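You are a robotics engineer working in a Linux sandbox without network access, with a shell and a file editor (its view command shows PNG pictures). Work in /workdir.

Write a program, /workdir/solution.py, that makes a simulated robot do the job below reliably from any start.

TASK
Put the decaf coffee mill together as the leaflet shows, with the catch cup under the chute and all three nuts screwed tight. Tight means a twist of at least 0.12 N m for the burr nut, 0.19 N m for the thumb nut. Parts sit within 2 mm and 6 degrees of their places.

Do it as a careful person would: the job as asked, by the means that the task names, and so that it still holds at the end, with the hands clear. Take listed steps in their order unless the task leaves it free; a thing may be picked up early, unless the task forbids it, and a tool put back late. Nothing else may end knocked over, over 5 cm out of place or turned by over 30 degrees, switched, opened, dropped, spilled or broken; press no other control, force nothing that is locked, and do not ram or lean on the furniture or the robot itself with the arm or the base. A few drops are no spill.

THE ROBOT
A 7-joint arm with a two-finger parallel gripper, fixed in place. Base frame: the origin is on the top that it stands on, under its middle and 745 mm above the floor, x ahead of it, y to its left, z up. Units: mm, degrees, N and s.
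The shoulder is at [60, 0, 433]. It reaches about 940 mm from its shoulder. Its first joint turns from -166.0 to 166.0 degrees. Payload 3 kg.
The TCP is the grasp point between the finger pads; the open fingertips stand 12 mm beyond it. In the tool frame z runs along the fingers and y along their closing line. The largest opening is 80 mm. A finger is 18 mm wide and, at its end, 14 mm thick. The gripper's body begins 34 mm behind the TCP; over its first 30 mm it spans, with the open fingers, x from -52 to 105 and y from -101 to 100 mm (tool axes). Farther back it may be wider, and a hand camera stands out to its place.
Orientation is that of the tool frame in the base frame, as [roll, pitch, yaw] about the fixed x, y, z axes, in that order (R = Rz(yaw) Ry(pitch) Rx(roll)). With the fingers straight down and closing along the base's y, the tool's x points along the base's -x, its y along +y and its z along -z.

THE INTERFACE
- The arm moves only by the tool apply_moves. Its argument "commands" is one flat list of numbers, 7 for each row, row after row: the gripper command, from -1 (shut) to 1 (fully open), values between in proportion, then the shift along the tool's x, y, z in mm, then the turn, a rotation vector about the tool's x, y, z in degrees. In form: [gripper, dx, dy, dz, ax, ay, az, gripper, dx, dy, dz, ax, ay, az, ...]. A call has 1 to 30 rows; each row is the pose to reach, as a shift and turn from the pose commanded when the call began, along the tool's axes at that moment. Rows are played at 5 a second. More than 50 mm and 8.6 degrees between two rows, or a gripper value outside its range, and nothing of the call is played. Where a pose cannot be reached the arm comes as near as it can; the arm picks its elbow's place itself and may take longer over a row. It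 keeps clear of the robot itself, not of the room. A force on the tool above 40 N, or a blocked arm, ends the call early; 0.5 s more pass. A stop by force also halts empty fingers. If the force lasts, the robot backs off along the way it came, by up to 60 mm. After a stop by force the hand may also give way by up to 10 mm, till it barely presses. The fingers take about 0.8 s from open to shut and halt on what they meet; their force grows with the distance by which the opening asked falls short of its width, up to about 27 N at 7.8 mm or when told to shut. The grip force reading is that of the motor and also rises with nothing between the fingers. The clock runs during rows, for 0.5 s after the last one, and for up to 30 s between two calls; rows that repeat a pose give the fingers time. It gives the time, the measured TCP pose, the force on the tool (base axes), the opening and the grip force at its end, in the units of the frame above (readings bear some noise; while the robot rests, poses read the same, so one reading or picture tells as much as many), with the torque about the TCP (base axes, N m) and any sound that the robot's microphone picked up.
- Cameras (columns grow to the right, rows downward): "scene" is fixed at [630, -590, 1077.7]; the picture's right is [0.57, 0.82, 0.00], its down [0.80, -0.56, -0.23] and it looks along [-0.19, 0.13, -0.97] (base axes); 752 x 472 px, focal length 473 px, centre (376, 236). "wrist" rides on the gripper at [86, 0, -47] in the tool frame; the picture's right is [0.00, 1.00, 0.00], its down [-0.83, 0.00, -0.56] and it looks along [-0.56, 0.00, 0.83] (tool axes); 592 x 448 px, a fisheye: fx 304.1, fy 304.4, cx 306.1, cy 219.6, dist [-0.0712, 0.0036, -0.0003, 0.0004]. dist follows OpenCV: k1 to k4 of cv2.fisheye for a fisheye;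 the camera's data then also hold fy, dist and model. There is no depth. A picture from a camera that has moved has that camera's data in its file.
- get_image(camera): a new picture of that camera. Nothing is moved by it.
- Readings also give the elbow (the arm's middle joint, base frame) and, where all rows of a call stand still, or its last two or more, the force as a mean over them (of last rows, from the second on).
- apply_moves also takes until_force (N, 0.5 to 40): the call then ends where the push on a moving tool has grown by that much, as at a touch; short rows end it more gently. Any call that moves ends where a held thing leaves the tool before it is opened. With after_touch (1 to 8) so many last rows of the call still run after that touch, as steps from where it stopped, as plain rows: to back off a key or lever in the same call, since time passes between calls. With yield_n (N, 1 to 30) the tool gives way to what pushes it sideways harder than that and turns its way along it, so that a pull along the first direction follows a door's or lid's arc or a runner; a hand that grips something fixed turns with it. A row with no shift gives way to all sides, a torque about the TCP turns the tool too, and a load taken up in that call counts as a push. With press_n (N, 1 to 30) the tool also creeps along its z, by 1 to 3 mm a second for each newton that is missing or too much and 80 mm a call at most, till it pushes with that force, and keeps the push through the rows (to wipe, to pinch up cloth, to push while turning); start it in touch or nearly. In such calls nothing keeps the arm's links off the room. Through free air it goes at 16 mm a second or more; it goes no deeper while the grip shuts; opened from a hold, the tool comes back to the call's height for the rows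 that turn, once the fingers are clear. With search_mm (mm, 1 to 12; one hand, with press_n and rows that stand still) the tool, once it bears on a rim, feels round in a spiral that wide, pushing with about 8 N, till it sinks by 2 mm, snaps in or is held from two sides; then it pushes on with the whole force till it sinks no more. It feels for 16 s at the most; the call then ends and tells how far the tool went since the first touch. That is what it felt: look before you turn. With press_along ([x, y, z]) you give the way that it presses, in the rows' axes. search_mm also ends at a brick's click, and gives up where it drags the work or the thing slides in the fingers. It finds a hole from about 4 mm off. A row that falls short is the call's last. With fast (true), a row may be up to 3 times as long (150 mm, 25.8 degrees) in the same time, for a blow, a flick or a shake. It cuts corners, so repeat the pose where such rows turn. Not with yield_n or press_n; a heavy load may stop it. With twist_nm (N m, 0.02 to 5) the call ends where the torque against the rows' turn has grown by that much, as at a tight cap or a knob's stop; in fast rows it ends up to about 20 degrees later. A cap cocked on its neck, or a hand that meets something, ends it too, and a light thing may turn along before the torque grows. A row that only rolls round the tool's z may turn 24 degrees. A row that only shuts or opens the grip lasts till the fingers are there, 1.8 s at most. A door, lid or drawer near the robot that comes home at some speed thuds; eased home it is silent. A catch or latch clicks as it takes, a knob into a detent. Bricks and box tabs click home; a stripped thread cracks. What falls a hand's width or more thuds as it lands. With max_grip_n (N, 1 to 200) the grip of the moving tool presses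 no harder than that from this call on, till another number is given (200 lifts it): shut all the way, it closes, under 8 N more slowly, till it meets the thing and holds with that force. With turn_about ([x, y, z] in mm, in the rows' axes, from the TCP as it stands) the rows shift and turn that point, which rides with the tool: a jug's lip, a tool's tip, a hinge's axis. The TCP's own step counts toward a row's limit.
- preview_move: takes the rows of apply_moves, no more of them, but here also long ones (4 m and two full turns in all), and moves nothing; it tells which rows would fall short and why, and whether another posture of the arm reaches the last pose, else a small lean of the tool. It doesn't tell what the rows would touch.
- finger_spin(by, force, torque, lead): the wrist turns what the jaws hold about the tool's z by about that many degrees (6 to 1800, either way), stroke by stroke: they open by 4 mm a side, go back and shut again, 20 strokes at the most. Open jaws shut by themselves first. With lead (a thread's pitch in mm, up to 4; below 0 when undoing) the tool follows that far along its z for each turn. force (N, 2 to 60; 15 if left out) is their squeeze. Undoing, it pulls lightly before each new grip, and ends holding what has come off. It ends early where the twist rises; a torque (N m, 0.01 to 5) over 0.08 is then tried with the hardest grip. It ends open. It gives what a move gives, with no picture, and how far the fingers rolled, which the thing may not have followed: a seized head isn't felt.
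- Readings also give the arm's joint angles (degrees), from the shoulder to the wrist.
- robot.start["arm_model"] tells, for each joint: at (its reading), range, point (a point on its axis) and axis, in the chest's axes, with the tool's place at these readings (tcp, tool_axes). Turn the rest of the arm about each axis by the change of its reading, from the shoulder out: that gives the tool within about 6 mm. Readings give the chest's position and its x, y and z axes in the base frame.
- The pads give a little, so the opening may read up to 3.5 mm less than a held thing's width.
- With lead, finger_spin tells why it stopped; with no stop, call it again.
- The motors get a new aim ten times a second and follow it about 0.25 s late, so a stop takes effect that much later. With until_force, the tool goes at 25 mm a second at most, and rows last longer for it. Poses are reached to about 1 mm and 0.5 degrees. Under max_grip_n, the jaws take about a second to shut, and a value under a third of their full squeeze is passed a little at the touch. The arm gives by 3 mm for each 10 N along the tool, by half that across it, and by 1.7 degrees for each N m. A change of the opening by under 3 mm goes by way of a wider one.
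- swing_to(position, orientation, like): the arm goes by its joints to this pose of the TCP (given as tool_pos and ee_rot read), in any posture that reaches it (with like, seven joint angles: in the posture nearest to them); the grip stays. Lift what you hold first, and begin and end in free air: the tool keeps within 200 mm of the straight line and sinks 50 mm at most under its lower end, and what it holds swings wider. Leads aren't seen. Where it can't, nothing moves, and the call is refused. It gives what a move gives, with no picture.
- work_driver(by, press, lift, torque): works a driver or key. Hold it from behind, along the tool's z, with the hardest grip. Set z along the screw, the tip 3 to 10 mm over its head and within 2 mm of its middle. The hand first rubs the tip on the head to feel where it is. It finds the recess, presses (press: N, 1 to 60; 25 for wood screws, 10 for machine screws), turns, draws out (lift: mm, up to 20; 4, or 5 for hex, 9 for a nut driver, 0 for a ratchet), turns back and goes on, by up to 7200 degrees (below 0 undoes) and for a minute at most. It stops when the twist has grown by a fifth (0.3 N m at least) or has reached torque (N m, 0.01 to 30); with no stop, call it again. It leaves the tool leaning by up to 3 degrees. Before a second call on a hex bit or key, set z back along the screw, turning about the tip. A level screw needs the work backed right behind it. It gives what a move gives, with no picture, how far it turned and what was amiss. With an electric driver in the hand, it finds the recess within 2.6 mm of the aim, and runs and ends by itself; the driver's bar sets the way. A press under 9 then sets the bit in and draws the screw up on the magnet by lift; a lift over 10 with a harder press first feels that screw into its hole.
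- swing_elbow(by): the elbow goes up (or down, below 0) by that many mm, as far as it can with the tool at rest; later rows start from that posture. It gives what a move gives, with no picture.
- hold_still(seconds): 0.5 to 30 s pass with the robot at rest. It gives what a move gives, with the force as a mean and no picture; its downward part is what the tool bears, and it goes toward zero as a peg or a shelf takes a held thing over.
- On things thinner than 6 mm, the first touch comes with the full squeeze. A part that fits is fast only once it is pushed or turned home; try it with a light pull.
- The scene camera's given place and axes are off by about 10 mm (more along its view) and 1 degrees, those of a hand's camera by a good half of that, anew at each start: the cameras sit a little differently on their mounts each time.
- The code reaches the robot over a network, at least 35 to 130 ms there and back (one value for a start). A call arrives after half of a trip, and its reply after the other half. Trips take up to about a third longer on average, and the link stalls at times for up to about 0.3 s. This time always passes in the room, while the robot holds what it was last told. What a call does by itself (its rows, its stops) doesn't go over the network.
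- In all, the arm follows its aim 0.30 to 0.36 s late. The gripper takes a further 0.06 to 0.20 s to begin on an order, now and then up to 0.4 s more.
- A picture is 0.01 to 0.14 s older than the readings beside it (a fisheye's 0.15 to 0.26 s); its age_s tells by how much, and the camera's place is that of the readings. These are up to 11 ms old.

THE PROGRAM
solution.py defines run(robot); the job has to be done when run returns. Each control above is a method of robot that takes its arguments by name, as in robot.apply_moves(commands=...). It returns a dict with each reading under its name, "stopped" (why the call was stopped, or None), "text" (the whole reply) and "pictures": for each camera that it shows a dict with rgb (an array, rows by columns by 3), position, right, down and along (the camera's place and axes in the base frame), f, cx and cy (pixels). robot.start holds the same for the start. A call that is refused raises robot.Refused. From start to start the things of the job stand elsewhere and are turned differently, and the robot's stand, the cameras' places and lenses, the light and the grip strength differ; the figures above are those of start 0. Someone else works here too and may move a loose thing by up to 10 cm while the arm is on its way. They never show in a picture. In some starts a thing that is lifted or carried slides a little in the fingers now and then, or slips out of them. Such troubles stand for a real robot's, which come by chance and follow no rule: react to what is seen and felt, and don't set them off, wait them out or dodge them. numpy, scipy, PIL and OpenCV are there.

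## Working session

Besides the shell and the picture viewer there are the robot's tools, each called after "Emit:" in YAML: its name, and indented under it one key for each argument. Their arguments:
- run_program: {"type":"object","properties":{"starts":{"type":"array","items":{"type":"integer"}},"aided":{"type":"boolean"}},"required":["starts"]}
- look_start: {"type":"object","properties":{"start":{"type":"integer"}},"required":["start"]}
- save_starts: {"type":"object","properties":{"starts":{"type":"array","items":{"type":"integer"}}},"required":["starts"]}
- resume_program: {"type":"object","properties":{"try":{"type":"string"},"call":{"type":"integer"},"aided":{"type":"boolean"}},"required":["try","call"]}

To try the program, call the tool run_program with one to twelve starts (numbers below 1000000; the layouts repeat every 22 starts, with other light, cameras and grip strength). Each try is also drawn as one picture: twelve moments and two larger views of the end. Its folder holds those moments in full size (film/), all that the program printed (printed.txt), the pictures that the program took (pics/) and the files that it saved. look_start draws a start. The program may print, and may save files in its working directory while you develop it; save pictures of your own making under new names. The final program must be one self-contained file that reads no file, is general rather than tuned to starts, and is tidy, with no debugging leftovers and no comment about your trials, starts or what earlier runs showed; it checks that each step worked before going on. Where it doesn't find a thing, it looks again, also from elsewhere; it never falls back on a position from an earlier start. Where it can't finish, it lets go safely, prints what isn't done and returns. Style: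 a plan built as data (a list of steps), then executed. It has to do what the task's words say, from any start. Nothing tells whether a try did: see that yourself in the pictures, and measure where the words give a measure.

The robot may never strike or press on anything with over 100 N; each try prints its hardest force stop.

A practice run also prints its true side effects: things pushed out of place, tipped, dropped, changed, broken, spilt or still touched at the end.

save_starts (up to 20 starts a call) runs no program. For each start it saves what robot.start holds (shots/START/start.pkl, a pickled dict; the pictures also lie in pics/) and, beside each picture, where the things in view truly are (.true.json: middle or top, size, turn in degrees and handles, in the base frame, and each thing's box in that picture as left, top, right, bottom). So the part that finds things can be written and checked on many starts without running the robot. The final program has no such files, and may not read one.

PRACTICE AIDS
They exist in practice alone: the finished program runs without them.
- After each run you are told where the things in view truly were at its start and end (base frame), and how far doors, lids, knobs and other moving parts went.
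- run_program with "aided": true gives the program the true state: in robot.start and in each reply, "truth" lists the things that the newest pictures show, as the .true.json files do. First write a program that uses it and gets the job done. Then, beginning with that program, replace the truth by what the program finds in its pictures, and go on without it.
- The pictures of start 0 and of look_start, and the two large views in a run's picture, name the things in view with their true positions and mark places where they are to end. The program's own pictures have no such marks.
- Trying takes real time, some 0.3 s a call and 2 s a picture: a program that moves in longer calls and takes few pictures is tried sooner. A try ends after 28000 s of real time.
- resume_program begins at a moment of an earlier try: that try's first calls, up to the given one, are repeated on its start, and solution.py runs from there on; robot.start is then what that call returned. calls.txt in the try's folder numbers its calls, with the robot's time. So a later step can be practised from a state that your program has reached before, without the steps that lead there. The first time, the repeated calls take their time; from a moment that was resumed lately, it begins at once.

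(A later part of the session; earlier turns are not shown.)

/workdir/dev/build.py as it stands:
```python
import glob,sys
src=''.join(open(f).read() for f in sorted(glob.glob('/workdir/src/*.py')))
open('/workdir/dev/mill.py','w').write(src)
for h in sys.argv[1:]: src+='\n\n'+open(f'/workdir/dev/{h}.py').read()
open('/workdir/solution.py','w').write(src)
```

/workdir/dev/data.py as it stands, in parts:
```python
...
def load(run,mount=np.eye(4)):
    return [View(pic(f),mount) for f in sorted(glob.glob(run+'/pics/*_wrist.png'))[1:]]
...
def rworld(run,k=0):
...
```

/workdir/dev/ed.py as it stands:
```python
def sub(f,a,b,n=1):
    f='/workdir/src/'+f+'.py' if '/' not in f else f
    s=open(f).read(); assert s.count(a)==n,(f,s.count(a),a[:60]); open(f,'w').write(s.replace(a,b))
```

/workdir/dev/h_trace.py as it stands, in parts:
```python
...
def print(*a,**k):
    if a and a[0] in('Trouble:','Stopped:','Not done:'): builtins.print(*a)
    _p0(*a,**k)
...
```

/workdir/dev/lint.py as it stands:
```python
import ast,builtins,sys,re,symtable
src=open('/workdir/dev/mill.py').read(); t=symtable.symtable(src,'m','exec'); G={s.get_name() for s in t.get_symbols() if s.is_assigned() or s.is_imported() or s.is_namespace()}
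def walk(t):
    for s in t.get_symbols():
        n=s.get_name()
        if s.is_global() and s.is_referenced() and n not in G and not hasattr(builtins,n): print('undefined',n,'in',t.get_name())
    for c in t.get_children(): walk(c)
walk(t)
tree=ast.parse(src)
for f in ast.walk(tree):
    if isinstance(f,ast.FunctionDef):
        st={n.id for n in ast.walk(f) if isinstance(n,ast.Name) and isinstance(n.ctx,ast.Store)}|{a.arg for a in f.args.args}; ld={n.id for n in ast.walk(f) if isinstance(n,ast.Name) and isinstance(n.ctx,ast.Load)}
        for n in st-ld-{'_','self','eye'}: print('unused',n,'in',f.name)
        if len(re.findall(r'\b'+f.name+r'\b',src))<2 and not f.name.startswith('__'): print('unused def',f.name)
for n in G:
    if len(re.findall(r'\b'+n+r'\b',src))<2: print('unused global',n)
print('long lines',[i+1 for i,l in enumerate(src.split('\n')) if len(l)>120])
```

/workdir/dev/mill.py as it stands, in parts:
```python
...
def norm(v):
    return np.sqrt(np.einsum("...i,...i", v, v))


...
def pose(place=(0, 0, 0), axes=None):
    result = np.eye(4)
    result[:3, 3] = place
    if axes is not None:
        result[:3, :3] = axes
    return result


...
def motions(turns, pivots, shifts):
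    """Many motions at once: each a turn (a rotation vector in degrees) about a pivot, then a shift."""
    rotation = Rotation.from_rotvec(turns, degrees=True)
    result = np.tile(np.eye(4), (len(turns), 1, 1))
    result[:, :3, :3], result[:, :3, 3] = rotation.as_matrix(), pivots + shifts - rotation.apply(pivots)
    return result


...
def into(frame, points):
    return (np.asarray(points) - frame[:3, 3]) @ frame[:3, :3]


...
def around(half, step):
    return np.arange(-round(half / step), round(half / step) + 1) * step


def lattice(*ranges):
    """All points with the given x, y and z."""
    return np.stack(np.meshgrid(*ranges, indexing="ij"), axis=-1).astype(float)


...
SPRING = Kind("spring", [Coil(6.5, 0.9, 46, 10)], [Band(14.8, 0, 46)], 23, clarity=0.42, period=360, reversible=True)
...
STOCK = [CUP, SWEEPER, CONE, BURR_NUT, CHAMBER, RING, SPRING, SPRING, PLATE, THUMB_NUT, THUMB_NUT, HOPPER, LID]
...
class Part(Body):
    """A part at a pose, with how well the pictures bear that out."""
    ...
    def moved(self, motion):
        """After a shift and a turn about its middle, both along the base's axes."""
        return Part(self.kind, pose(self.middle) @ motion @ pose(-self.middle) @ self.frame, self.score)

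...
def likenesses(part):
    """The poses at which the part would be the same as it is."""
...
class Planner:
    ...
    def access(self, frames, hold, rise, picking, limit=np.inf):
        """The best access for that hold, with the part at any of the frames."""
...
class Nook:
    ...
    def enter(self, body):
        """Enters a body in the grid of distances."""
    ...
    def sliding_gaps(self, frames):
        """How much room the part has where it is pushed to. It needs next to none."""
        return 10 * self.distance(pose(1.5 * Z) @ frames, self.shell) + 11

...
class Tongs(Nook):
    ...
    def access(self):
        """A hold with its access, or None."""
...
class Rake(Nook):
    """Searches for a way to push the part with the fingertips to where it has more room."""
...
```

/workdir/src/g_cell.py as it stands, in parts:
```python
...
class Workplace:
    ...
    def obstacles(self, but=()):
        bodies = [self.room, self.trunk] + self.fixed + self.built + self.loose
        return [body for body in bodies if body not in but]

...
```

```bash
cd /workdir && cat > dev/k4.py <<'EOF'
import sys
sys.path.insert(0,'dev')
from data import *
def show(n,r,t):
    if r is None: print(n,None,f'{time.time()-t:.0f}s'); return
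    h,a=r; w=a.way[0]
    print(n,f'{time.time()-t:.0f}s',h and h.lean,'gap',round(-a.cost,1),'o',round(a.opening),'n',len(a.way),'tcp',w[:3,3],'y',w[:3,1],'z',w[:3,2],'part to',(w@a.held@pose(p.kind.middle))[:3,3])
W=rworld('runs/045_start128')[0]; W.board=W.mill
tk=pickle.load(open('runs/045_start128/takes.pkl','rb'))[0]
W.loose=[Part(STOCK[i],f,sc) for i,f,sc in tk['loose']]
p=[q for q in W.loose if q.kind is SPRING and q.middle[0]<-50][0]; print(p.middle,p.frame[:3,2])
nook=W,p,W.obstacles(W.loose)
t=time.time(); r=Rake(*nook); print(r.part.middle, r.sliding_gaps(r.part.frame[None])); show('rake',r.access(),t)
EOF
python3 dev/k4.py
python3 - <<'EOF'
import sys; sys.path.insert(0,'/workdir/dev')
from ed import sub
sub('h_grasp','''        self.workplace, self.part, self.obstacles = workplace, part, obstacles
        self.least, self.patience, self.random = least, patience, workplace.random
''','''        self.workplace, self.obstacles = workplace, obstacles
        self.least, self.patience, self.random = least, patience, workplace.random
''')
sub('h_grasp','''        for body in obstacles:
            self.enter(body)

''','''        for body in obstacles:
            self.enter(body)
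        self.part = self.set_free(part)

''')
sub('h_grasp','''    def step_out(self, tool, joints, opening, load):''','''    def set_free(self, part):
        """The part, shifted out of whatever it seems to reach into."""
        shifts = lattice(around(5, 0.5), around(5, 0.5), [0]).reshape(-1, 3)
        gaps = self.sliding_gaps(motions(0 * shifts, 0 * Z, shifts) @ part.frame)
        return part.moved(pose(shifts[np.argmin(5 * norm(shifts) - np.minimum(gaps, 11))]))

    def step_out(self, tool, joints, opening, load):''')
sub('h_grasp','''        frames = likenesses(part)
        grips = [''','''        frames = likenesses(self.part)
        grips = [''')
EOF
python3 dev/build.py && python3 dev/lint.py; python3 dev/k4.py; python3 dev/k1.py
```

```text
[-96.17 264.67   7.39] [1.   0.08 0.  ]
[-96.17 264.67   7.39] [-4.25]
rake None 0s
long lines []
[-96.17 264.67   7.39] [1.   0.08 0.  ]
[-97.67 264.67   7.39] [10.75]
rake 1s None gap 6.8 o 8 n 13 tcp [-97.67 288.62  17.57] y [-1.  0.  0.] z [-0.   -0.71 -0.71] part to [-97.67 309.17   7.39]
tongs None 9s
rake 1s None gap 7.0 o 8 n 13 tcp [-98.86 288.49  17.36] y [-1.  0.  0.] z [-0.   -0.71 -0.71] part to [-98.86 309.93   7.39]
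lax None 8s
[-98.16 239.81   7.3 ] [-0.67  0.74  0.  ]
tongs 10s -40 gap 7.8 o 23 n 7 tcp [-108.53  251.5    16.96] y [-0.83 -0.56  0.  ] z [ 0.41 -0.61 -0.68] part to [-99.87 238.8    7.76]
rake None 1s
lax 10s -40 gap 7.8 o 23 n 7 tcp [-110.3   255.15   16.95] y [-0.79 -0.61 -0.  ] z [ 0.45 -0.58 -0.68] part to [-98.52 239.76   7.6 ]
[ 223.5  -467.38   31.  ]
tongs 13s -120 gap 7.9 o 72 n 7 tcp [ 206.8  -488.8    42.62] y [0.74 0.63 0.26] z [-0.44  0.73 -0.53] part to [ 205.49 -482.95   32.2 ]
rake None 7s
lax 12s -120 gap 7.8 o 72 n 7 tcp [ 206.56 -488.85   42.22] y [0.74 0.62 0.26] z [-0.43  0.73 -0.53] part to [ 205.28 -483.02   31.79]
[ 236.53 -455.41   31.  ]
tongs None 11s
rake None 7s
lax None 11s
```

```bash
cd /workdir && cat src/f_arm.py src/g_cell.py | head -620 | cut -c1-130 | head -c 29000
```

```text
# ---------------------------------------------------------------------------------------------
# The arm: kinematics, free space and moves
# ---------------------------------------------------------------------------------------------

class Trouble(Exception):
    """Something did not go as planned."""


class Kinematics:
    """The arm's joints as robot.start describes them. All methods take many postures at once."""

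    MARGIN = np.array([4, 4, 4, 2, 4, 3, 4])         # how far the joints have to stay from their ends
    ROOM = np.array([15, 15, 15, 8, 8, 12, 18])      # and how far they like to
    FLIP = 155

    def __init__(self, start):
        model, chest = start["arm_model"], np.array(start["chest position"])
        self.at, (self.low, self.high) = np.array(model["at"]), np.array(model["range"]).T
        self.points, self.axes = np.array(model["point"]) + chest, unit(model["axis"])
        axes = Rotation.from_matrix(np.array(model["tool_axes"]).T).as_matrix()
        self.tool = pose(model["tcp"] + chest, axes)
        elbow, wrist, axis = self.points[3], self.points[4], self.axes
        balls = [(2, self.points[2] - k * axis[2], 70) for k in (0, 100)]
        balls += [(3, elbow + k * axis[3], 68) for k in (-55, 55)]
        balls += [(4, wrist - k * axis[4], 62) for k in (384, 300, 220)]
        balls += [(4, wrist - k * axis[4] + out * axis[5], r)
                  for k, out, r in ((160, 45, 50), (80, 75, 45), (0, 75, 55))]
        balls += [(5, wrist, 58)]
        balls += [(6, carry(self.tool, (x, 0, z)), r)
                  for x, z, r in ((0, -240, 52), (0, -195, 52), (0, -145, 48), (-55, -130, 34))]
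        self.ball_links, self.ball_points, self.ball_radii = map(np.array, zip(*balls))

    def links(self, joints):
        """How each link has moved from the described posture."""
        joints = np.atleast_2d(joints)
        turns = Rotation.from_rotvec(((joints - self.at)[..., None] * self.axes).reshape(-1, 3), degrees=True)
        steps = np.tile(np.eye(4), (len(joints), 7, 1, 1))
        steps[..., :3, :3] = turns.as_matrix().reshape(-1, 7, 3, 3)
        steps[..., :3, 3] = self.points - np.einsum("njab,jb->nja", steps[..., :3, :3], self.points)
        for k in range(1, 7):
            steps[:, k] = steps[:, k - 1] @ steps[:, k]
        return steps

    def tools(self, joints):
        return self.links(joints)[:, 6] @ self.tool

    def balls(self, links):
        links = links[:, self.ball_links]
        return np.einsum("njab,jb->nja", links[..., :3, :3], self.ball_points) + links[..., :3, 3]

    def in_range(self, joints):
        return np.clip(joints, self.low + self.MARGIN, self.high - self.MARGIN)

    def seeds(self, tools, flip):
        """Rough postures for the tool poses, with the wrist straight (0) or turned over (1, -1)."""
        out = tools[:, :3, 3] - 210 * tools[:, :3, 2] - self.points[1]
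        seeds = np.where(norm(out)[:, None] < 380, [0, 0, 0, 160, 0, 20, 0.0], [0, 20, 0, 115, 0, 55, 0])
        if flip:
            seeds[:] = -35 * flip, 14, 42 * flip, 149, self.FLIP * flip, -22, -150 * flip
        yaw = np.degrees(np.arctan2(tools[:, 1, 0] + tools[:, 0, 1], tools[:, 0, 0] - tools[:, 1, 1]))
        dead = (self.low[6] + self.high[6]) / 2 - 180
        seeds[:, 0] += bearing(out.T)
        seeds[:, 6] = (seeds[:, 6] + bearing(out.T) + 180 - yaw - dead) % 360 + dead
        return seeds

    def mast_terms(self, links, axes, pivots):
        """How much room the forearm lacks at the camera's mast, and how the joints change that."""
        forearm = self.ball_links == 4
        balls = self.balls(links)[:, forearm]
        away = (balls - ROBOT_MAST.middle) * (1, 1, 0)
        lack = np.maximum(self.ball_radii[forearm] + 50 - norm(away), 0)
        relief = np.einsum("njba,nba->njb", np.cross(axes[:, :, None], balls[:, None] - pivots[:, :, None]), unit(away))
        return 0.6 * lack, 0.6 * relief * (lack[:, None] > 0) * (np.arange(7) <= 4)[:, None]

    def refine(self, tools, joints, rounds=6):
        """Postures near the given ones for the tool poses, and which of them reach their pose."""
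        joints = self.in_range(np.broadcast_to(joints, (len(tools), 7)))
        easy = np.outer(self.FLIP * np.round(joints[:, 4] / 200), np.eye(7)[4])
        for ease in [1.0] * rounds + [0.0] * 5:
            links = self.links(joints)
            now = links[:, 6] @ self.tool
            twist = Rotation.from_matrix(tools[:, :3, :3] @ now[:, :3, :3].transpose(0, 2, 1)).as_rotvec()
            miss = np.hstack([tools[:, :3, 3] - now[:, :3, 3], 300 * twist])
            axes = np.einsum("njab,jb->nja", links[..., :3, :3], self.axes)
            pivots = np.einsum("njab,jb->nja", links[..., :3, :3], self.points) + links[..., :3, 3]
            lack, relief = self.mast_terms(links, axes, pivots)
            terms = np.concatenate([np.cross(axes, now[:, None, :3, 3] - pivots), 300 * axes, ease * relief], 2)
            terms = np.radians(terms)
            cramped = joints - np.clip(joints, self.low + self.ROOM, self.high - self.ROOM)
            springs = ease * np.array([0, 0, 0.03, 0, 0.004, 0, 0])
            stops = ease * np.array([1, 1, 1, 4, 10, 1, 1]) / 20 * (cramped != 0)
            stuck = (1 - ease) * 100 * (np.minimum(joints - self.low, self.high - joints) < self.MARGIN + 1e-6)
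            matrix = terms @ terms.transpose(0, 2, 1) + (springs + stops + stuck + 0.03)[..., None] * np.eye(7)
            pull = terms @ np.hstack([miss, lack])[..., None] - (springs * (joints - easy) + stops * cramped)[..., None]
            step = np.linalg.solve(matrix, pull)[..., 0]
            joints = self.in_range(joints + step / np.maximum(np.abs(step).max(axis=1) / 20, 1)[:, None])
        return joints, (norm(miss) < 0.5) & (np.abs(self.elbow_lean(joints)) < 35) & (joints[:, 3] > 36)

    def solve(self, tools):
        """Postures with the elbow up for the tool poses, and which of them reach their pose. Where
        the elbow can't bend enough, close to the shoulder, the wrist turns over."""
        tools = np.asarray(tools).reshape(-1, 4, 4)
        joints, reached = self.refine(tools, self.seeds(tools, 0), 16)
        for flip in (1, -1):
            close = np.flatnonzero((joints[:, 3] > 165) | (np.abs(joints[:, 4]) > 100))
            if len(close):
                flipped, better = self.refine(tools[close], self.seeds(tools[close], flip), 10)
                better &= ~reached[close] | (self.strain(flipped) < self.strain(joints[close]))
                joints[close[better]], reached[close[better]] = flipped[better], True
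        return joints, reached

    @staticmethod
    def elbow_lean(joints):
        return np.degrees(np.arcsin(np.prod(np.sin(np.radians(joints[..., 1:3])), axis=-1)))

    def strain(self, joints):
        """Grows as a posture nears the joints' ends, leans the elbow or twists the forearm."""
        room = np.minimum(joints - self.low, self.high - joints) / (1.3 * self.ROOM)
        room[..., 3] = np.minimum(room[..., 3], (joints[..., 3] - 30) / 20)
        return (np.sum(np.maximum(1 - room, 0) ** 2, axis=-1) + (self.elbow_lean(joints) / 25) ** 2
                + (joints[..., 4] / 130) ** 2)


@functools.cache
def hand_skin(step):
    points = skin(HAND_BODY, step)
    return points[np.min([solid.distance(points) for solid in HAND_BODY], axis=0) > -0.5]


@functools.lru_cache(maxsize=64)
def hand_balls(opening, step):
    """The hand's surface as small balls, whose radius is the gap that it has to keep."""
    tips, body = skin(fingers(opening), step), hand_skin(1.5 * step + 3)
    return np.vstack([tips, body]), np.r_[np.full(len(tips), 0.8), np.full(len(body), 3.5)]


def lowest(frames, points):
    """For each frame, the height of the lowest of the points."""
    return (frames[:, 2, :3] @ points.T).min(axis=1) + frames[:, 2, 3]


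def clearance(bodies, frames, points, radii, enough):
    """The least gap between the bodies and the balls, which are put at each of the frames."""
    frames = np.asarray(frames).reshape(-1, 4, 4)
    radii = np.tile(np.broadcast_to(radii, len(points)), len(frames))
    points = (points @ frames[:, :3, :3].transpose(0, 2, 1) + frames[:, None, :3, 3]).reshape(-1, 3)
    for body in bodies:
        enough = body.clearance(points, radii, enough)
        if enough < -5:
            break
    return enough


class Arm:
    """The robot's controls, with its latest readings and the pose that it was last told to take."""

    NOISE = 2        # poses that read closer together than this may be the same

    def __init__(self, robot):
        self.robot = robot
        self.asked, self.aim, self.bias = 80, np.eye(4), np.eye(4)
        self.read(robot.start)
        shift = into(self.tool @ HAND_CAMERA, robot.start["pictures"]["wrist"]["position"])
        self.camera = HAND_CAMERA @ pose(shift * (np.abs(shift) > self.NOISE))

    def read(self, reply):
        axes = Rotation.from_euler("xyz", reply["ee_rot"], degrees=True).as_matrix()
        self.tool = self.bias @ pose(reply["tool_pos"], axes)
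        self.joints = np.array(reply["joint angles"])
        self.opening, self.force = reply["gripper_width"], np.array(reply["contact_force"])
        self.stopped = reply["stopped"] or ""
        if norm(offset(self.aim, self.tool)) > self.NOISE:
            self.aim = self.tool

    def call(self, control, aim, **arguments):
        try:
            reply = getattr(self.robot, control)(**arguments)
        except self.robot.Refused as refusal:
            raise Trouble(f"{control} was refused: {refusal}") from refusal
        self.aim = aim
        self.read(reply)

    def agree_with(self, view):
        """Rids the readings of the small shift by which they differ from the hand camera's place."""
        shift = pose(view.tool[:3, 3] - self.tool[:3, 3])
        self.bias, self.tool, self.aim = shift @ self.bias, shift @ self.tool, shift @ self.aim

    def nearest(self, way):
        """The number of the way's pose that the tool is nearest to."""
        return norm(way[:, :3, 3] - self.tool[:3, 3]).argmin()

    def play(self, steps, **options):
        rows = [[self.asked / 40 - 1, *step] for step in steps]
        self.call("apply_moves", self.aim @ nudge(steps[-1]), commands=np.ravel(rows).tolist(), **options)

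    def line(self, goal, pace=10, **options):
        """Moves the tool straight to the goal, by about `pace` mm a row."""
        way = offset(self.aim, goal)
        count = int(np.clip(np.ceil(max(norm(way[:3]) / pace, norm(way[3:]) / 5)), 1, 30))
        self.play([way * (k + 1) / count for k in range(count)], **options)

    def follow(self, poses, **options):
        self.play([offset(self.aim, tool) for tool in poses], **options)

    def rise(self, by):
        self.line(pose(by * Z) @ self.aim)

    def swing(self, goal, joints):
        angles = Rotation.from_matrix(goal[:3, :3]).as_euler("xyz", degrees=True)
        place = into(self.bias, goal[:3, 3])
        self.call("swing_to", goal, position=place.tolist(), orientation=angles.tolist(), like=joints.tolist())

    def press_down(self, force, **options):
        self.play([np.zeros(6)] * 5, press_n=force, press_along=(-self.tool[2, :3]).tolist(), **options)

    def spin(self, by, lead, torque):
        self.call("finger_spin", np.eye(4), by=by, lead=lead, torque=torque)
        self.asked = self.opening

    def grip(self, opening, force=200):
        self.asked = float(np.clip(opening, 0, 80))
        self.play([np.zeros(6)] * 2, max_grip_n=force)

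    def rest(self, seconds):
        self.call("hold_still", self.aim, seconds=seconds)

    def picture(self, camera="wrist"):
        self.rest(0.5)
        return self.robot.get_image(camera=camera)["pictures"][camera]


# ---------------------------------------------------------------------------------------------
# The workplace: what stands where, and how to get about in it
# ---------------------------------------------------------------------------------------------

class Workplace:
    """Knows the bodies around the arm, and takes the hand and its camera safely among them."""

    MANNERS = (22, False), (11, False), (11, True), (6, True)        # the gap to keep, and whether to climb

    def __init__(self, robot):
        self.arm = Arm(robot)
        self.kinematics = Kinematics(robot.start)
        self.mount = np.eye(4)
        self.mill = self.board = None        # the board's frame is the mill's, as it stands at first
        self.room = Body([Hollow((-2000, -2000, 0), (2000, 2000, 2000))])
        self.trunk = Body(ROBOT_TRUNK)
        self.fixed = [Body(ROBOT_PLATE)]
        self.unseen = 270
        self.loose, self.built = [], []
        self.load = None
        self.refused, self.tried = [], []
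        self.random = np.random.default_rng(0)

    def obstacles(self, but=()):
        bodies = [self.room, self.trunk] + self.fixed + self.built + self.loose
        return [body for body in bodies if body not in but]

    def screens(self, but=()):
        return [body for body in [self.trunk] + self.fixed + self.built + self.loose if body not in but]

    def arm_gap(self, joints, obstacles=None):
        """The least gap round the links."""
        balls, radii = self.kinematics.balls(self.kinematics.links(joints)), self.kinematics.ball_radii
        outer = self.kinematics.ball_links >= 4
        gap = self.trunk.clearance(balls[:, outer].reshape(-1, 3), np.tile(radii[outer], len(balls)), 45) - 7
        obstacles = [body for body in obstacles or self.obstacles() if body is not self.trunk]
        return clearance(obstacles, np.eye(4), balls.reshape(-1, 3), np.tile(radii, len(balls)), gap)

    def travel_balls(self):
        points, radii = hand_balls(self.arm.opening, 10)
        if self.load is not None:
            held = carry(self.load.frame, skin(self.load.solids, 10))
            points, radii = np.vstack([points, held]), np.r_[radii, np.ones(len(held))]
        return points, radii

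    def swing_toll(self, start, end, balls, gap):
        """What a swing costs beyond its length: infinitely much if it is not free, and a good deal
        if it takes a load over the catch cup or toward the table's edge."""
        count = int(np.abs((end - start) * (1, 1, 0.6, 1, 0.5, 0.5, 0.25)).sum() / 1.5) + 3
        path = np.linspace(start, end, count)
        tools = self.kinematics.tools(path)
        places = tools[:, :3, 3]
        abroad = np.minimum(norm((places - places[0])[:, :2]), norm((places - places[-1])[:, :2])) > 40
        if (np.any(lowest(tools[abroad], balls[0]) < self.unseen) or self.arm_gap(path[1:]) <= 0
                or clearance(self.obstacles(), tools[1:], *balls, gap) < gap):
            return np.inf
        if self.load is None:
            return 0
        x, y, _ = into(self.board, places).T
        return 150 * np.any(np.hypot(x, y - CUP_Y)[abroad] < 55) + 4 * max(min(y[0], y[-1], -200) - y.min(), 0)

    def waypoints(self, joints):
        """Postures over the given one, and nearer to the middle of the arm's reach."""
        tool = self.kinematics.tools(joints)[0]
        out = (tool[:3, 3] - self.kinematics.points[0]) * (1, 1, 0)
        upright = aligning(tool[:3, 2], -Z)[:3, :3] @ tool[:3, :3]
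        leans = [tool[:3, :3]] + [upright] * int(angle_between(tool[:3, 2], -Z) > 10)
        heights = [tool[2, 3] + 40] + [z for z in (170, 230, 290, 370) if z > tool[2, 3] + 60]
        inward, reached = self.kinematics.solve([
            pose((*(tool[:3, 3] + share * (520 - norm(out)) * unit(out))[:2], z), axes)
            for z in heights for share in (0.2, 0.5, 1) for axes in leans])
        over, close = self.kinematics.refine(np.array([pose(up * Z) @ tool for up in (30, 70, 120, 180, 250)]), joints)
        raised = joints - [(aside, back, 0, bend, 0, 0, 0) for back in (8, 18, 30)
                           for aside, bend in ((0, 0), (0, 15), (back, 5), (-back, 5))]
        return np.vstack([inward[reached], over[close], raised[raised[:, 3] > 36]])

    def spare_gap(self, tool, balls, gap):
        """How much of the gap a swing can be asked to keep if it begins or ends at that pose."""
        return max(clearance(self.obstacles(), tool, *balls, gap + 4) - 4, -2)

    def climb(self, joints, balls, gap):
        """Postures that lead from the given one up into free air, by short swings."""
        kinematics, chain = self.kinematics, [joints]
        for _ in range(14):
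            kept = self.spare_gap(kinematics.tools(chain[-1]), balls, gap)
            trials = kinematics.in_range(chain[-1] + self.random.normal(0, np.linspace(2, 12, 200), (7, 200)).T)
            tools = kinematics.tools(trials)
            costs = 40 * kinematics.strain(trials) - np.minimum(lowest(tools, balls[0]), 320)
            chain += itertools.islice((trials[k] for k in np.argsort(costs)
                                       if self.spare_gap(tools[k], balls, gap) >= gap and self.arm_gap(trials[k]) > 5
                                       and self.swing_toll(chain[-1], trials[k], balls, kept) < np.inf), 1)
        return chain

    def route(self, goal, joints, gap, climbing):
        """The poses and postures of a short way to the goal that keeps the gap. A load goes low."""
        ends, balls = [self.arm.joints, joints], self.travel_balls()
        nodes = ends + [self.waypoints(posture) for posture in ends + [np.mean(ends, axis=0)]]
        nodes = np.vstack(nodes + [self.climb(posture, balls, gap) for posture in ends * climbing])
        tools = np.array([self.arm.tool, goal, *self.kinematics.tools(nodes[2:])])
        gaps = [self.spare_gap(tool, balls, gap) for tool in tools]
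        cost = 25 + norm((nodes[:, None] - nodes) * (1, 1, 1, 1, 0.6, 0.6, 0.4))
        if self.load is not None:
            _, y, z = into(self.board, tools[:, :3, 3]).T
            cost += z / 4 + 2 * np.maximum(-200 - y, 0)
        cost[:, [k for k in range(2, len(nodes)) if gaps[k] < 0.7 * gap or self.arm_gap(nodes[k]) < 5]] = np.inf
        for start, end in self.refused:
            cost[np.ix_(norm(nodes - start) < 10, norm(nodes - end) < 10)] = np.inf
        unknown = np.ones(cost.shape, bool)
        for impatience in range(600):
            total, before = dijkstra(cost + impatience * unknown, indices=0, return_predecessors=True)
            if np.isinf(total[1]):
                break
            way = [1]
            while way[0]:
                way.insert(0, before[way[0]])
            unchecked = [leg for leg in zip(way, way[1:]) if unknown[leg]]
            if not unchecked:
                return [(tools[k], nodes[k]) for k in way[1:]]
            a, b = unchecked[0]
            cost[a, b] += self.swing_toll(nodes[a], nodes[b], balls, min(gaps[a], gaps[b]))
            unknown[a, b] = False
        return None

    def swing(self, goal, joints):
        """Goes straight by the joints, in stages that bow little and are short with a load. Tells
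        whether the robot took them."""
        places = self.kinematics.tools(np.linspace(self.arm.joints, joints, 20))[:, :3, 3]
        bow = places - np.linspace(places[0], places[-1], 20)
        way = np.abs(joints - self.arm.joints) * (0.3, 1, 1, 1, 1, 2, 0.3)
        halts = max(np.sqrt(max(norm(bow).max() / 110, (places[[0, -1], 2].min() - places[:, 2].min()) / 10)),
                    way.max() / (120 if self.load is None else 25))
        path = np.linspace(self.arm.joints, joints, 2 + int(halts))
        for tool, posture in zip([*self.kinematics.tools(path)[1:-1], goal], path[1:]):
            try:
                self.arm.swing(tool, posture)
            except Trouble:
                self.glide(tool, posture)
            if self.arm.stopped:
                raise Trouble(self.arm.stopped.split(";")[0])
            if norm(offset(self.arm.tool, tool)) > 5:
                self.refused.append((self.arm.joints, joints))
                return False
        return True

    def glide(self, goal, joints):
        """Goes by rows instead of a swing, if the way is short: the arm then places its elbow itself."""
        count = int(np.abs(joints - self.arm.joints).sum() / 6) + 2
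        if count <= 30 and np.abs(joints - self.arm.joints)[:6].max() < 45:
            tools = self.kinematics.tools(np.linspace(self.arm.joints, joints, count))
            self.arm.follow([*tools[1:-1], goal], until_force=8)
        else:
            self.arm.rest(0.5)

    def rise_clear(self):
        """Lifts the hand straight up if it is close to something, and gains room that way."""
        balls, tools = self.travel_balls(), [pose(up * Z) @ self.arm.aim for up in range(0, 64, 8)]
        gaps = np.array([clearance(self.obstacles(), tool, *balls, 5) for tool in tools])
        if gaps.argmax() and gaps[:gaps.argmax()].min() > gaps[0] - 1.5:
            self.arm.line(tools[gaps.argmax()], 8, until_force=10)

    def travel(self, goal, joints):
        """Takes the tool to the goal, by another way where the robot refuses one."""
        self.rise_clear()
        for _ in range(8):
            route = first(self.route(goal, joints, *manner) for manner in self.MANNERS)
            if route is None:
                break
            if all(self.swing(*stop) for stop in route):
                return
        self.tried += [joints] * 3
        raise Trouble("there is no free way for the arm")

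    def failures(self, joints):
        """How much has been tried in vain with postures like these."""
        return sum(norm(joints - tried) < 30 for tried in self.tried)

    def view(self):
        view = View(self.arm.picture(), self.mount, self.arm.opening, self.arm.camera)
        self.arm.agree_with(view)
        return view

    def look_at(self, target, distance, earlier=(), slant=15, but=(), roll_apart=0):
        """A picture of the target from about that distance and slant, from another side than the
        earlier views."""
        options = list(itertools.product((1, 1.25, 1.6, 2.1), (0, 15, 30, 45), range(0, 360, 30), range(0, 360, 45)))
        far, lean, side, roll = np.array([o for o in options if o[1] or not o[2]], float).T
        back = np.sin(np.radians(lean))[:, None] * heading(side) + np.cos(np.radians(lean))[:, None] * Z
        right = unit(np.cross(heading(roll), back))
        cameras = np.tile(np.eye(4), (len(far), 1, 1))
        cameras[:, :3] = np.stack([right, np.cross(right, back), -back, target + distance * far[:, None] * back], 2)
        tools = cameras @ inverse(HAND_CAMERA)
        balls = self.travel_balls()
        joints, reached = self.kinematics.solve(tools)
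        reached &= lowest(tools, balls[0]) > self.unseen + 10
        cost = (4 * (far - 1) + np.abs(lean - slant) / 30 + (angle_between(tools[:, :3, 2], -Z) / 45) ** 2
                + self.kinematics.strain(joints) + norm(joints - self.arm.joints) / 200)
        for view in earlier:
            cost += 4 * np.maximum(1 - angle_between(back, view.eye - target) / 40, 0)
            if roll_apart:
                cost += 3 * np.maximum(1 - angle_between(right, view.frame[:3, 0]) / roll_apart, 0)
        tries = 0
        for k in sorted(np.flatnonzero(reached), key=cost.__getitem__):
            if (self.failures(joints[k]) > 2
                    or any(body.hides(cameras[k, :3, 3], target[None])[0] for body in self.screens(but))
                    or clearance(self.obstacles(), tools[k], *balls, 30) < 28 or self.arm_gap(joints[k]) < 15):
                continue
            try:
                self.travel(tools[k], joints[k])
                return self.view()
            except Trouble:
                tries += 1
                if tries == 4 or self.arm.stopped:
                    break
        return None

    def look_round(self, target, distance, count, slant, but=(), roll_apart=0):
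        """Pictures of the target from several sides."""
        views = []
        for _ in range(count):
            views += filter(None, [self.look_at(target, distance, views, slant, but, roll_apart)])
        return views

    def find_fixtures(self):
        """Finds the board with the mill and the leaflet, and how the hand camera sits."""
        overview = [View(picture) for picture in self.arm.robot.start["pictures"].values()]
        board = find_board(overview)
        for side in (0, 50, -50, 100, -100):
            if board is None:
                overview += filter(None, [self.look_at(500 * heading(side), 450), View(self.arm.picture("scene"))])
                board = find_board(overview)
        if board is None:
            raise Trouble("the parts board was not found")
        views = []
        for x in (-200, 0, 200):
            views += filter(None, [self.look_at(carry(board, (x, 0, 0)), 430, views[-1:], roll_apart=60)])
        board = find_board(overview + views)
        if board is None or not views:
            raise Trouble("the parts board could not be looked at")
        self.mill, self.mount = calibrate(views, find_mill(views, board), self.mount)
        corners = np.vstack([into(self.mill, skin(ROBOT_PLATE, 500)), WORKSPACE])
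        self.room = Body([Hollow(corners.min(axis=0), corners.max(axis=0))], self.mill)
        self.fixed += [Body(BOARD, self.mill), Body(PEGS + RESTS, self.mill), Body(MILL + SWITCH, self.mill)]
        for x in (-250, 50):
            views += filter(None, [self.look_at(carry(self.mill, (x, 170, 100)), 380, slant=25)])
        score, leaflet = find_leaflet(views, self.mill)
        behind = Body([Box((-520, 130, 0), (100, 400, 270))], self.mill)
        self.fixed.append(Body(LEAFLET_STAND, leaflet) if score > 0.3 else behind)
        self.unseen = 95
        close = self.look_round(carry(self.mill, (0, -10, 140)), 190, 4, 30, self.fixed, 90)
        self.mill, self.mount = calibrate(views + close, self.mill, self.mount)
        if edge_score(close, Body(MILL, self.mill))[0] < 0.3:
            raise Trouble("the mill was not found")
        self.board = self.mill
        self.fixed[1:4] = [Body(body.solids, self.mill) for body in self.fixed[1:4]]
        return views + close

    def follow_mill(self):
        """Finds the mill anew with all that is built on it, for it stands loose on the board."""
        views = self.look_round(carry(self.mill, (0, -25, 100)), 240, 3, 35, self.screens(), 90)
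        if not views:
            return
        screens = self.built + self.loose
        _, rough = best_standing(views, MILL, self.mill, around(24, 2), around(24, 2), around(12, 1.5), 2, 5, screens)
        fits = [level_fit(views, MILL, frame, screens, (5, 5, 5)) for frame in (self.mill, rough)]
        near, far = (edge_score(views, Body(MILL, frame), screens=screens)[0] for frame in fits)
        mill = fits[int(far > near + 0.05)]
        self.built = [Part(part.kind, mill @ inverse(self.mill) @ part.frame) for part in self.built]
        self.mill, self.fixed[3] = mill, Body(MILL + SWITCH, mill)

    def survey(self, aside=0):
        """Pictures of the whole board and the table round it."""
        stations = [(x, -190) for x in around(360, 180)] + [(x, 70) for x in (400, 270, 130, -130, -270, -400)]
        shift = aside * heading(self.random.uniform(0, 360))
        views = [self.look_at(carry(self.board, (x, y, 30)) + shift, 240, slant=10) for x, y in stations + [(0, 120)]]
        return list(filter(None, views))


class Finder:
    """Keeps track of the loose parts."""

    def __init__(self, workplace):
        self.workplace = workplace
        self.table = None
        self.last_seen = None        # where the latest part was when it was lost sight of

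    def take_stock(self):
        views = self.workplace.find_fixtures() + self.workplace.survey()
        self.table = find_table(views, self.workplace.board)
        self.search(views, self.workplace.board[:3, 3], 520)

    def missing(self):
        kinds = list(STOCK)
        for part in self.workplace.loose + self.workplace.built:
            kinds.remove(part.kind)
        return kinds

    def search(self, views, centre, half):
        """Looks for the missing parts round a place, and closely at whatever else stands there."""
        workplace, board, mill = self.workplace, self.workplace.board, self.workplace.mill
        if not views:
            return
        x, y, _ = into(board, centre)
        area = (x - half, max(y - half, into(board, self.table.frame[:3, 3])[1]), 6), (x + half, min(y + half, 300), 96)
        ground = [Body(BOARD + PEGS + RESTS, board), Body(MILL[:2], mill)]
        covered = [body for body in workplace.screens() if body.frame is not board and body.frame is not mill]
        places = raised_places(views, board, area, self.table, ground, covered + [Body(MILL[2:] + SWITCH, mill)])
        spots = [Spot(place, views, workplace.screens()) for place in places[:3 * len(self.missing()) + 5]]
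        workplace.loose += identify(spots, self.missing(), SURE)
        for spot in spots:
            if self.missing() and not any(covers(part, spot.place) 
```

```bash
cd /workdir && python3 dev/build.py && python3 dev/lint.py; cp solution.py versions/v2.py; cp -r src versions/src_v2; wc solution.py; grep -n "pickle\|open(\|truth" solution.py; head -30 solution.py
```

```text
long lines []
  2389  14588 122887 solution.py
"""Puts the decaf coffee mill together.

Every thing has a small geometric model. Its outline is fitted to the hand camera's pictures to
tell where it lies, on the table or in the fingers; the same models keep the arm clear of things.
Lengths are in mm; a pose is a 4 x 4 matrix.
"""
import contextlib
import functools
import itertools
from dataclasses import dataclass

import cv2
import numpy as np
from scipy import ndimage
from scipy.sparse.csgraph import dijkstra
from scipy.spatial import ConvexHull, KDTree
from scipy.spatial.transform import Rotation

X, Y, Z = np.eye(3)


def first(results):
    """The first of the results that is not None, if any."""
    return next((result for result in results if result is not None), None)


# ---------------------------------------------------------------------------------------------
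# Geometry
# ---------------------------------------------------------------------------------------------
```

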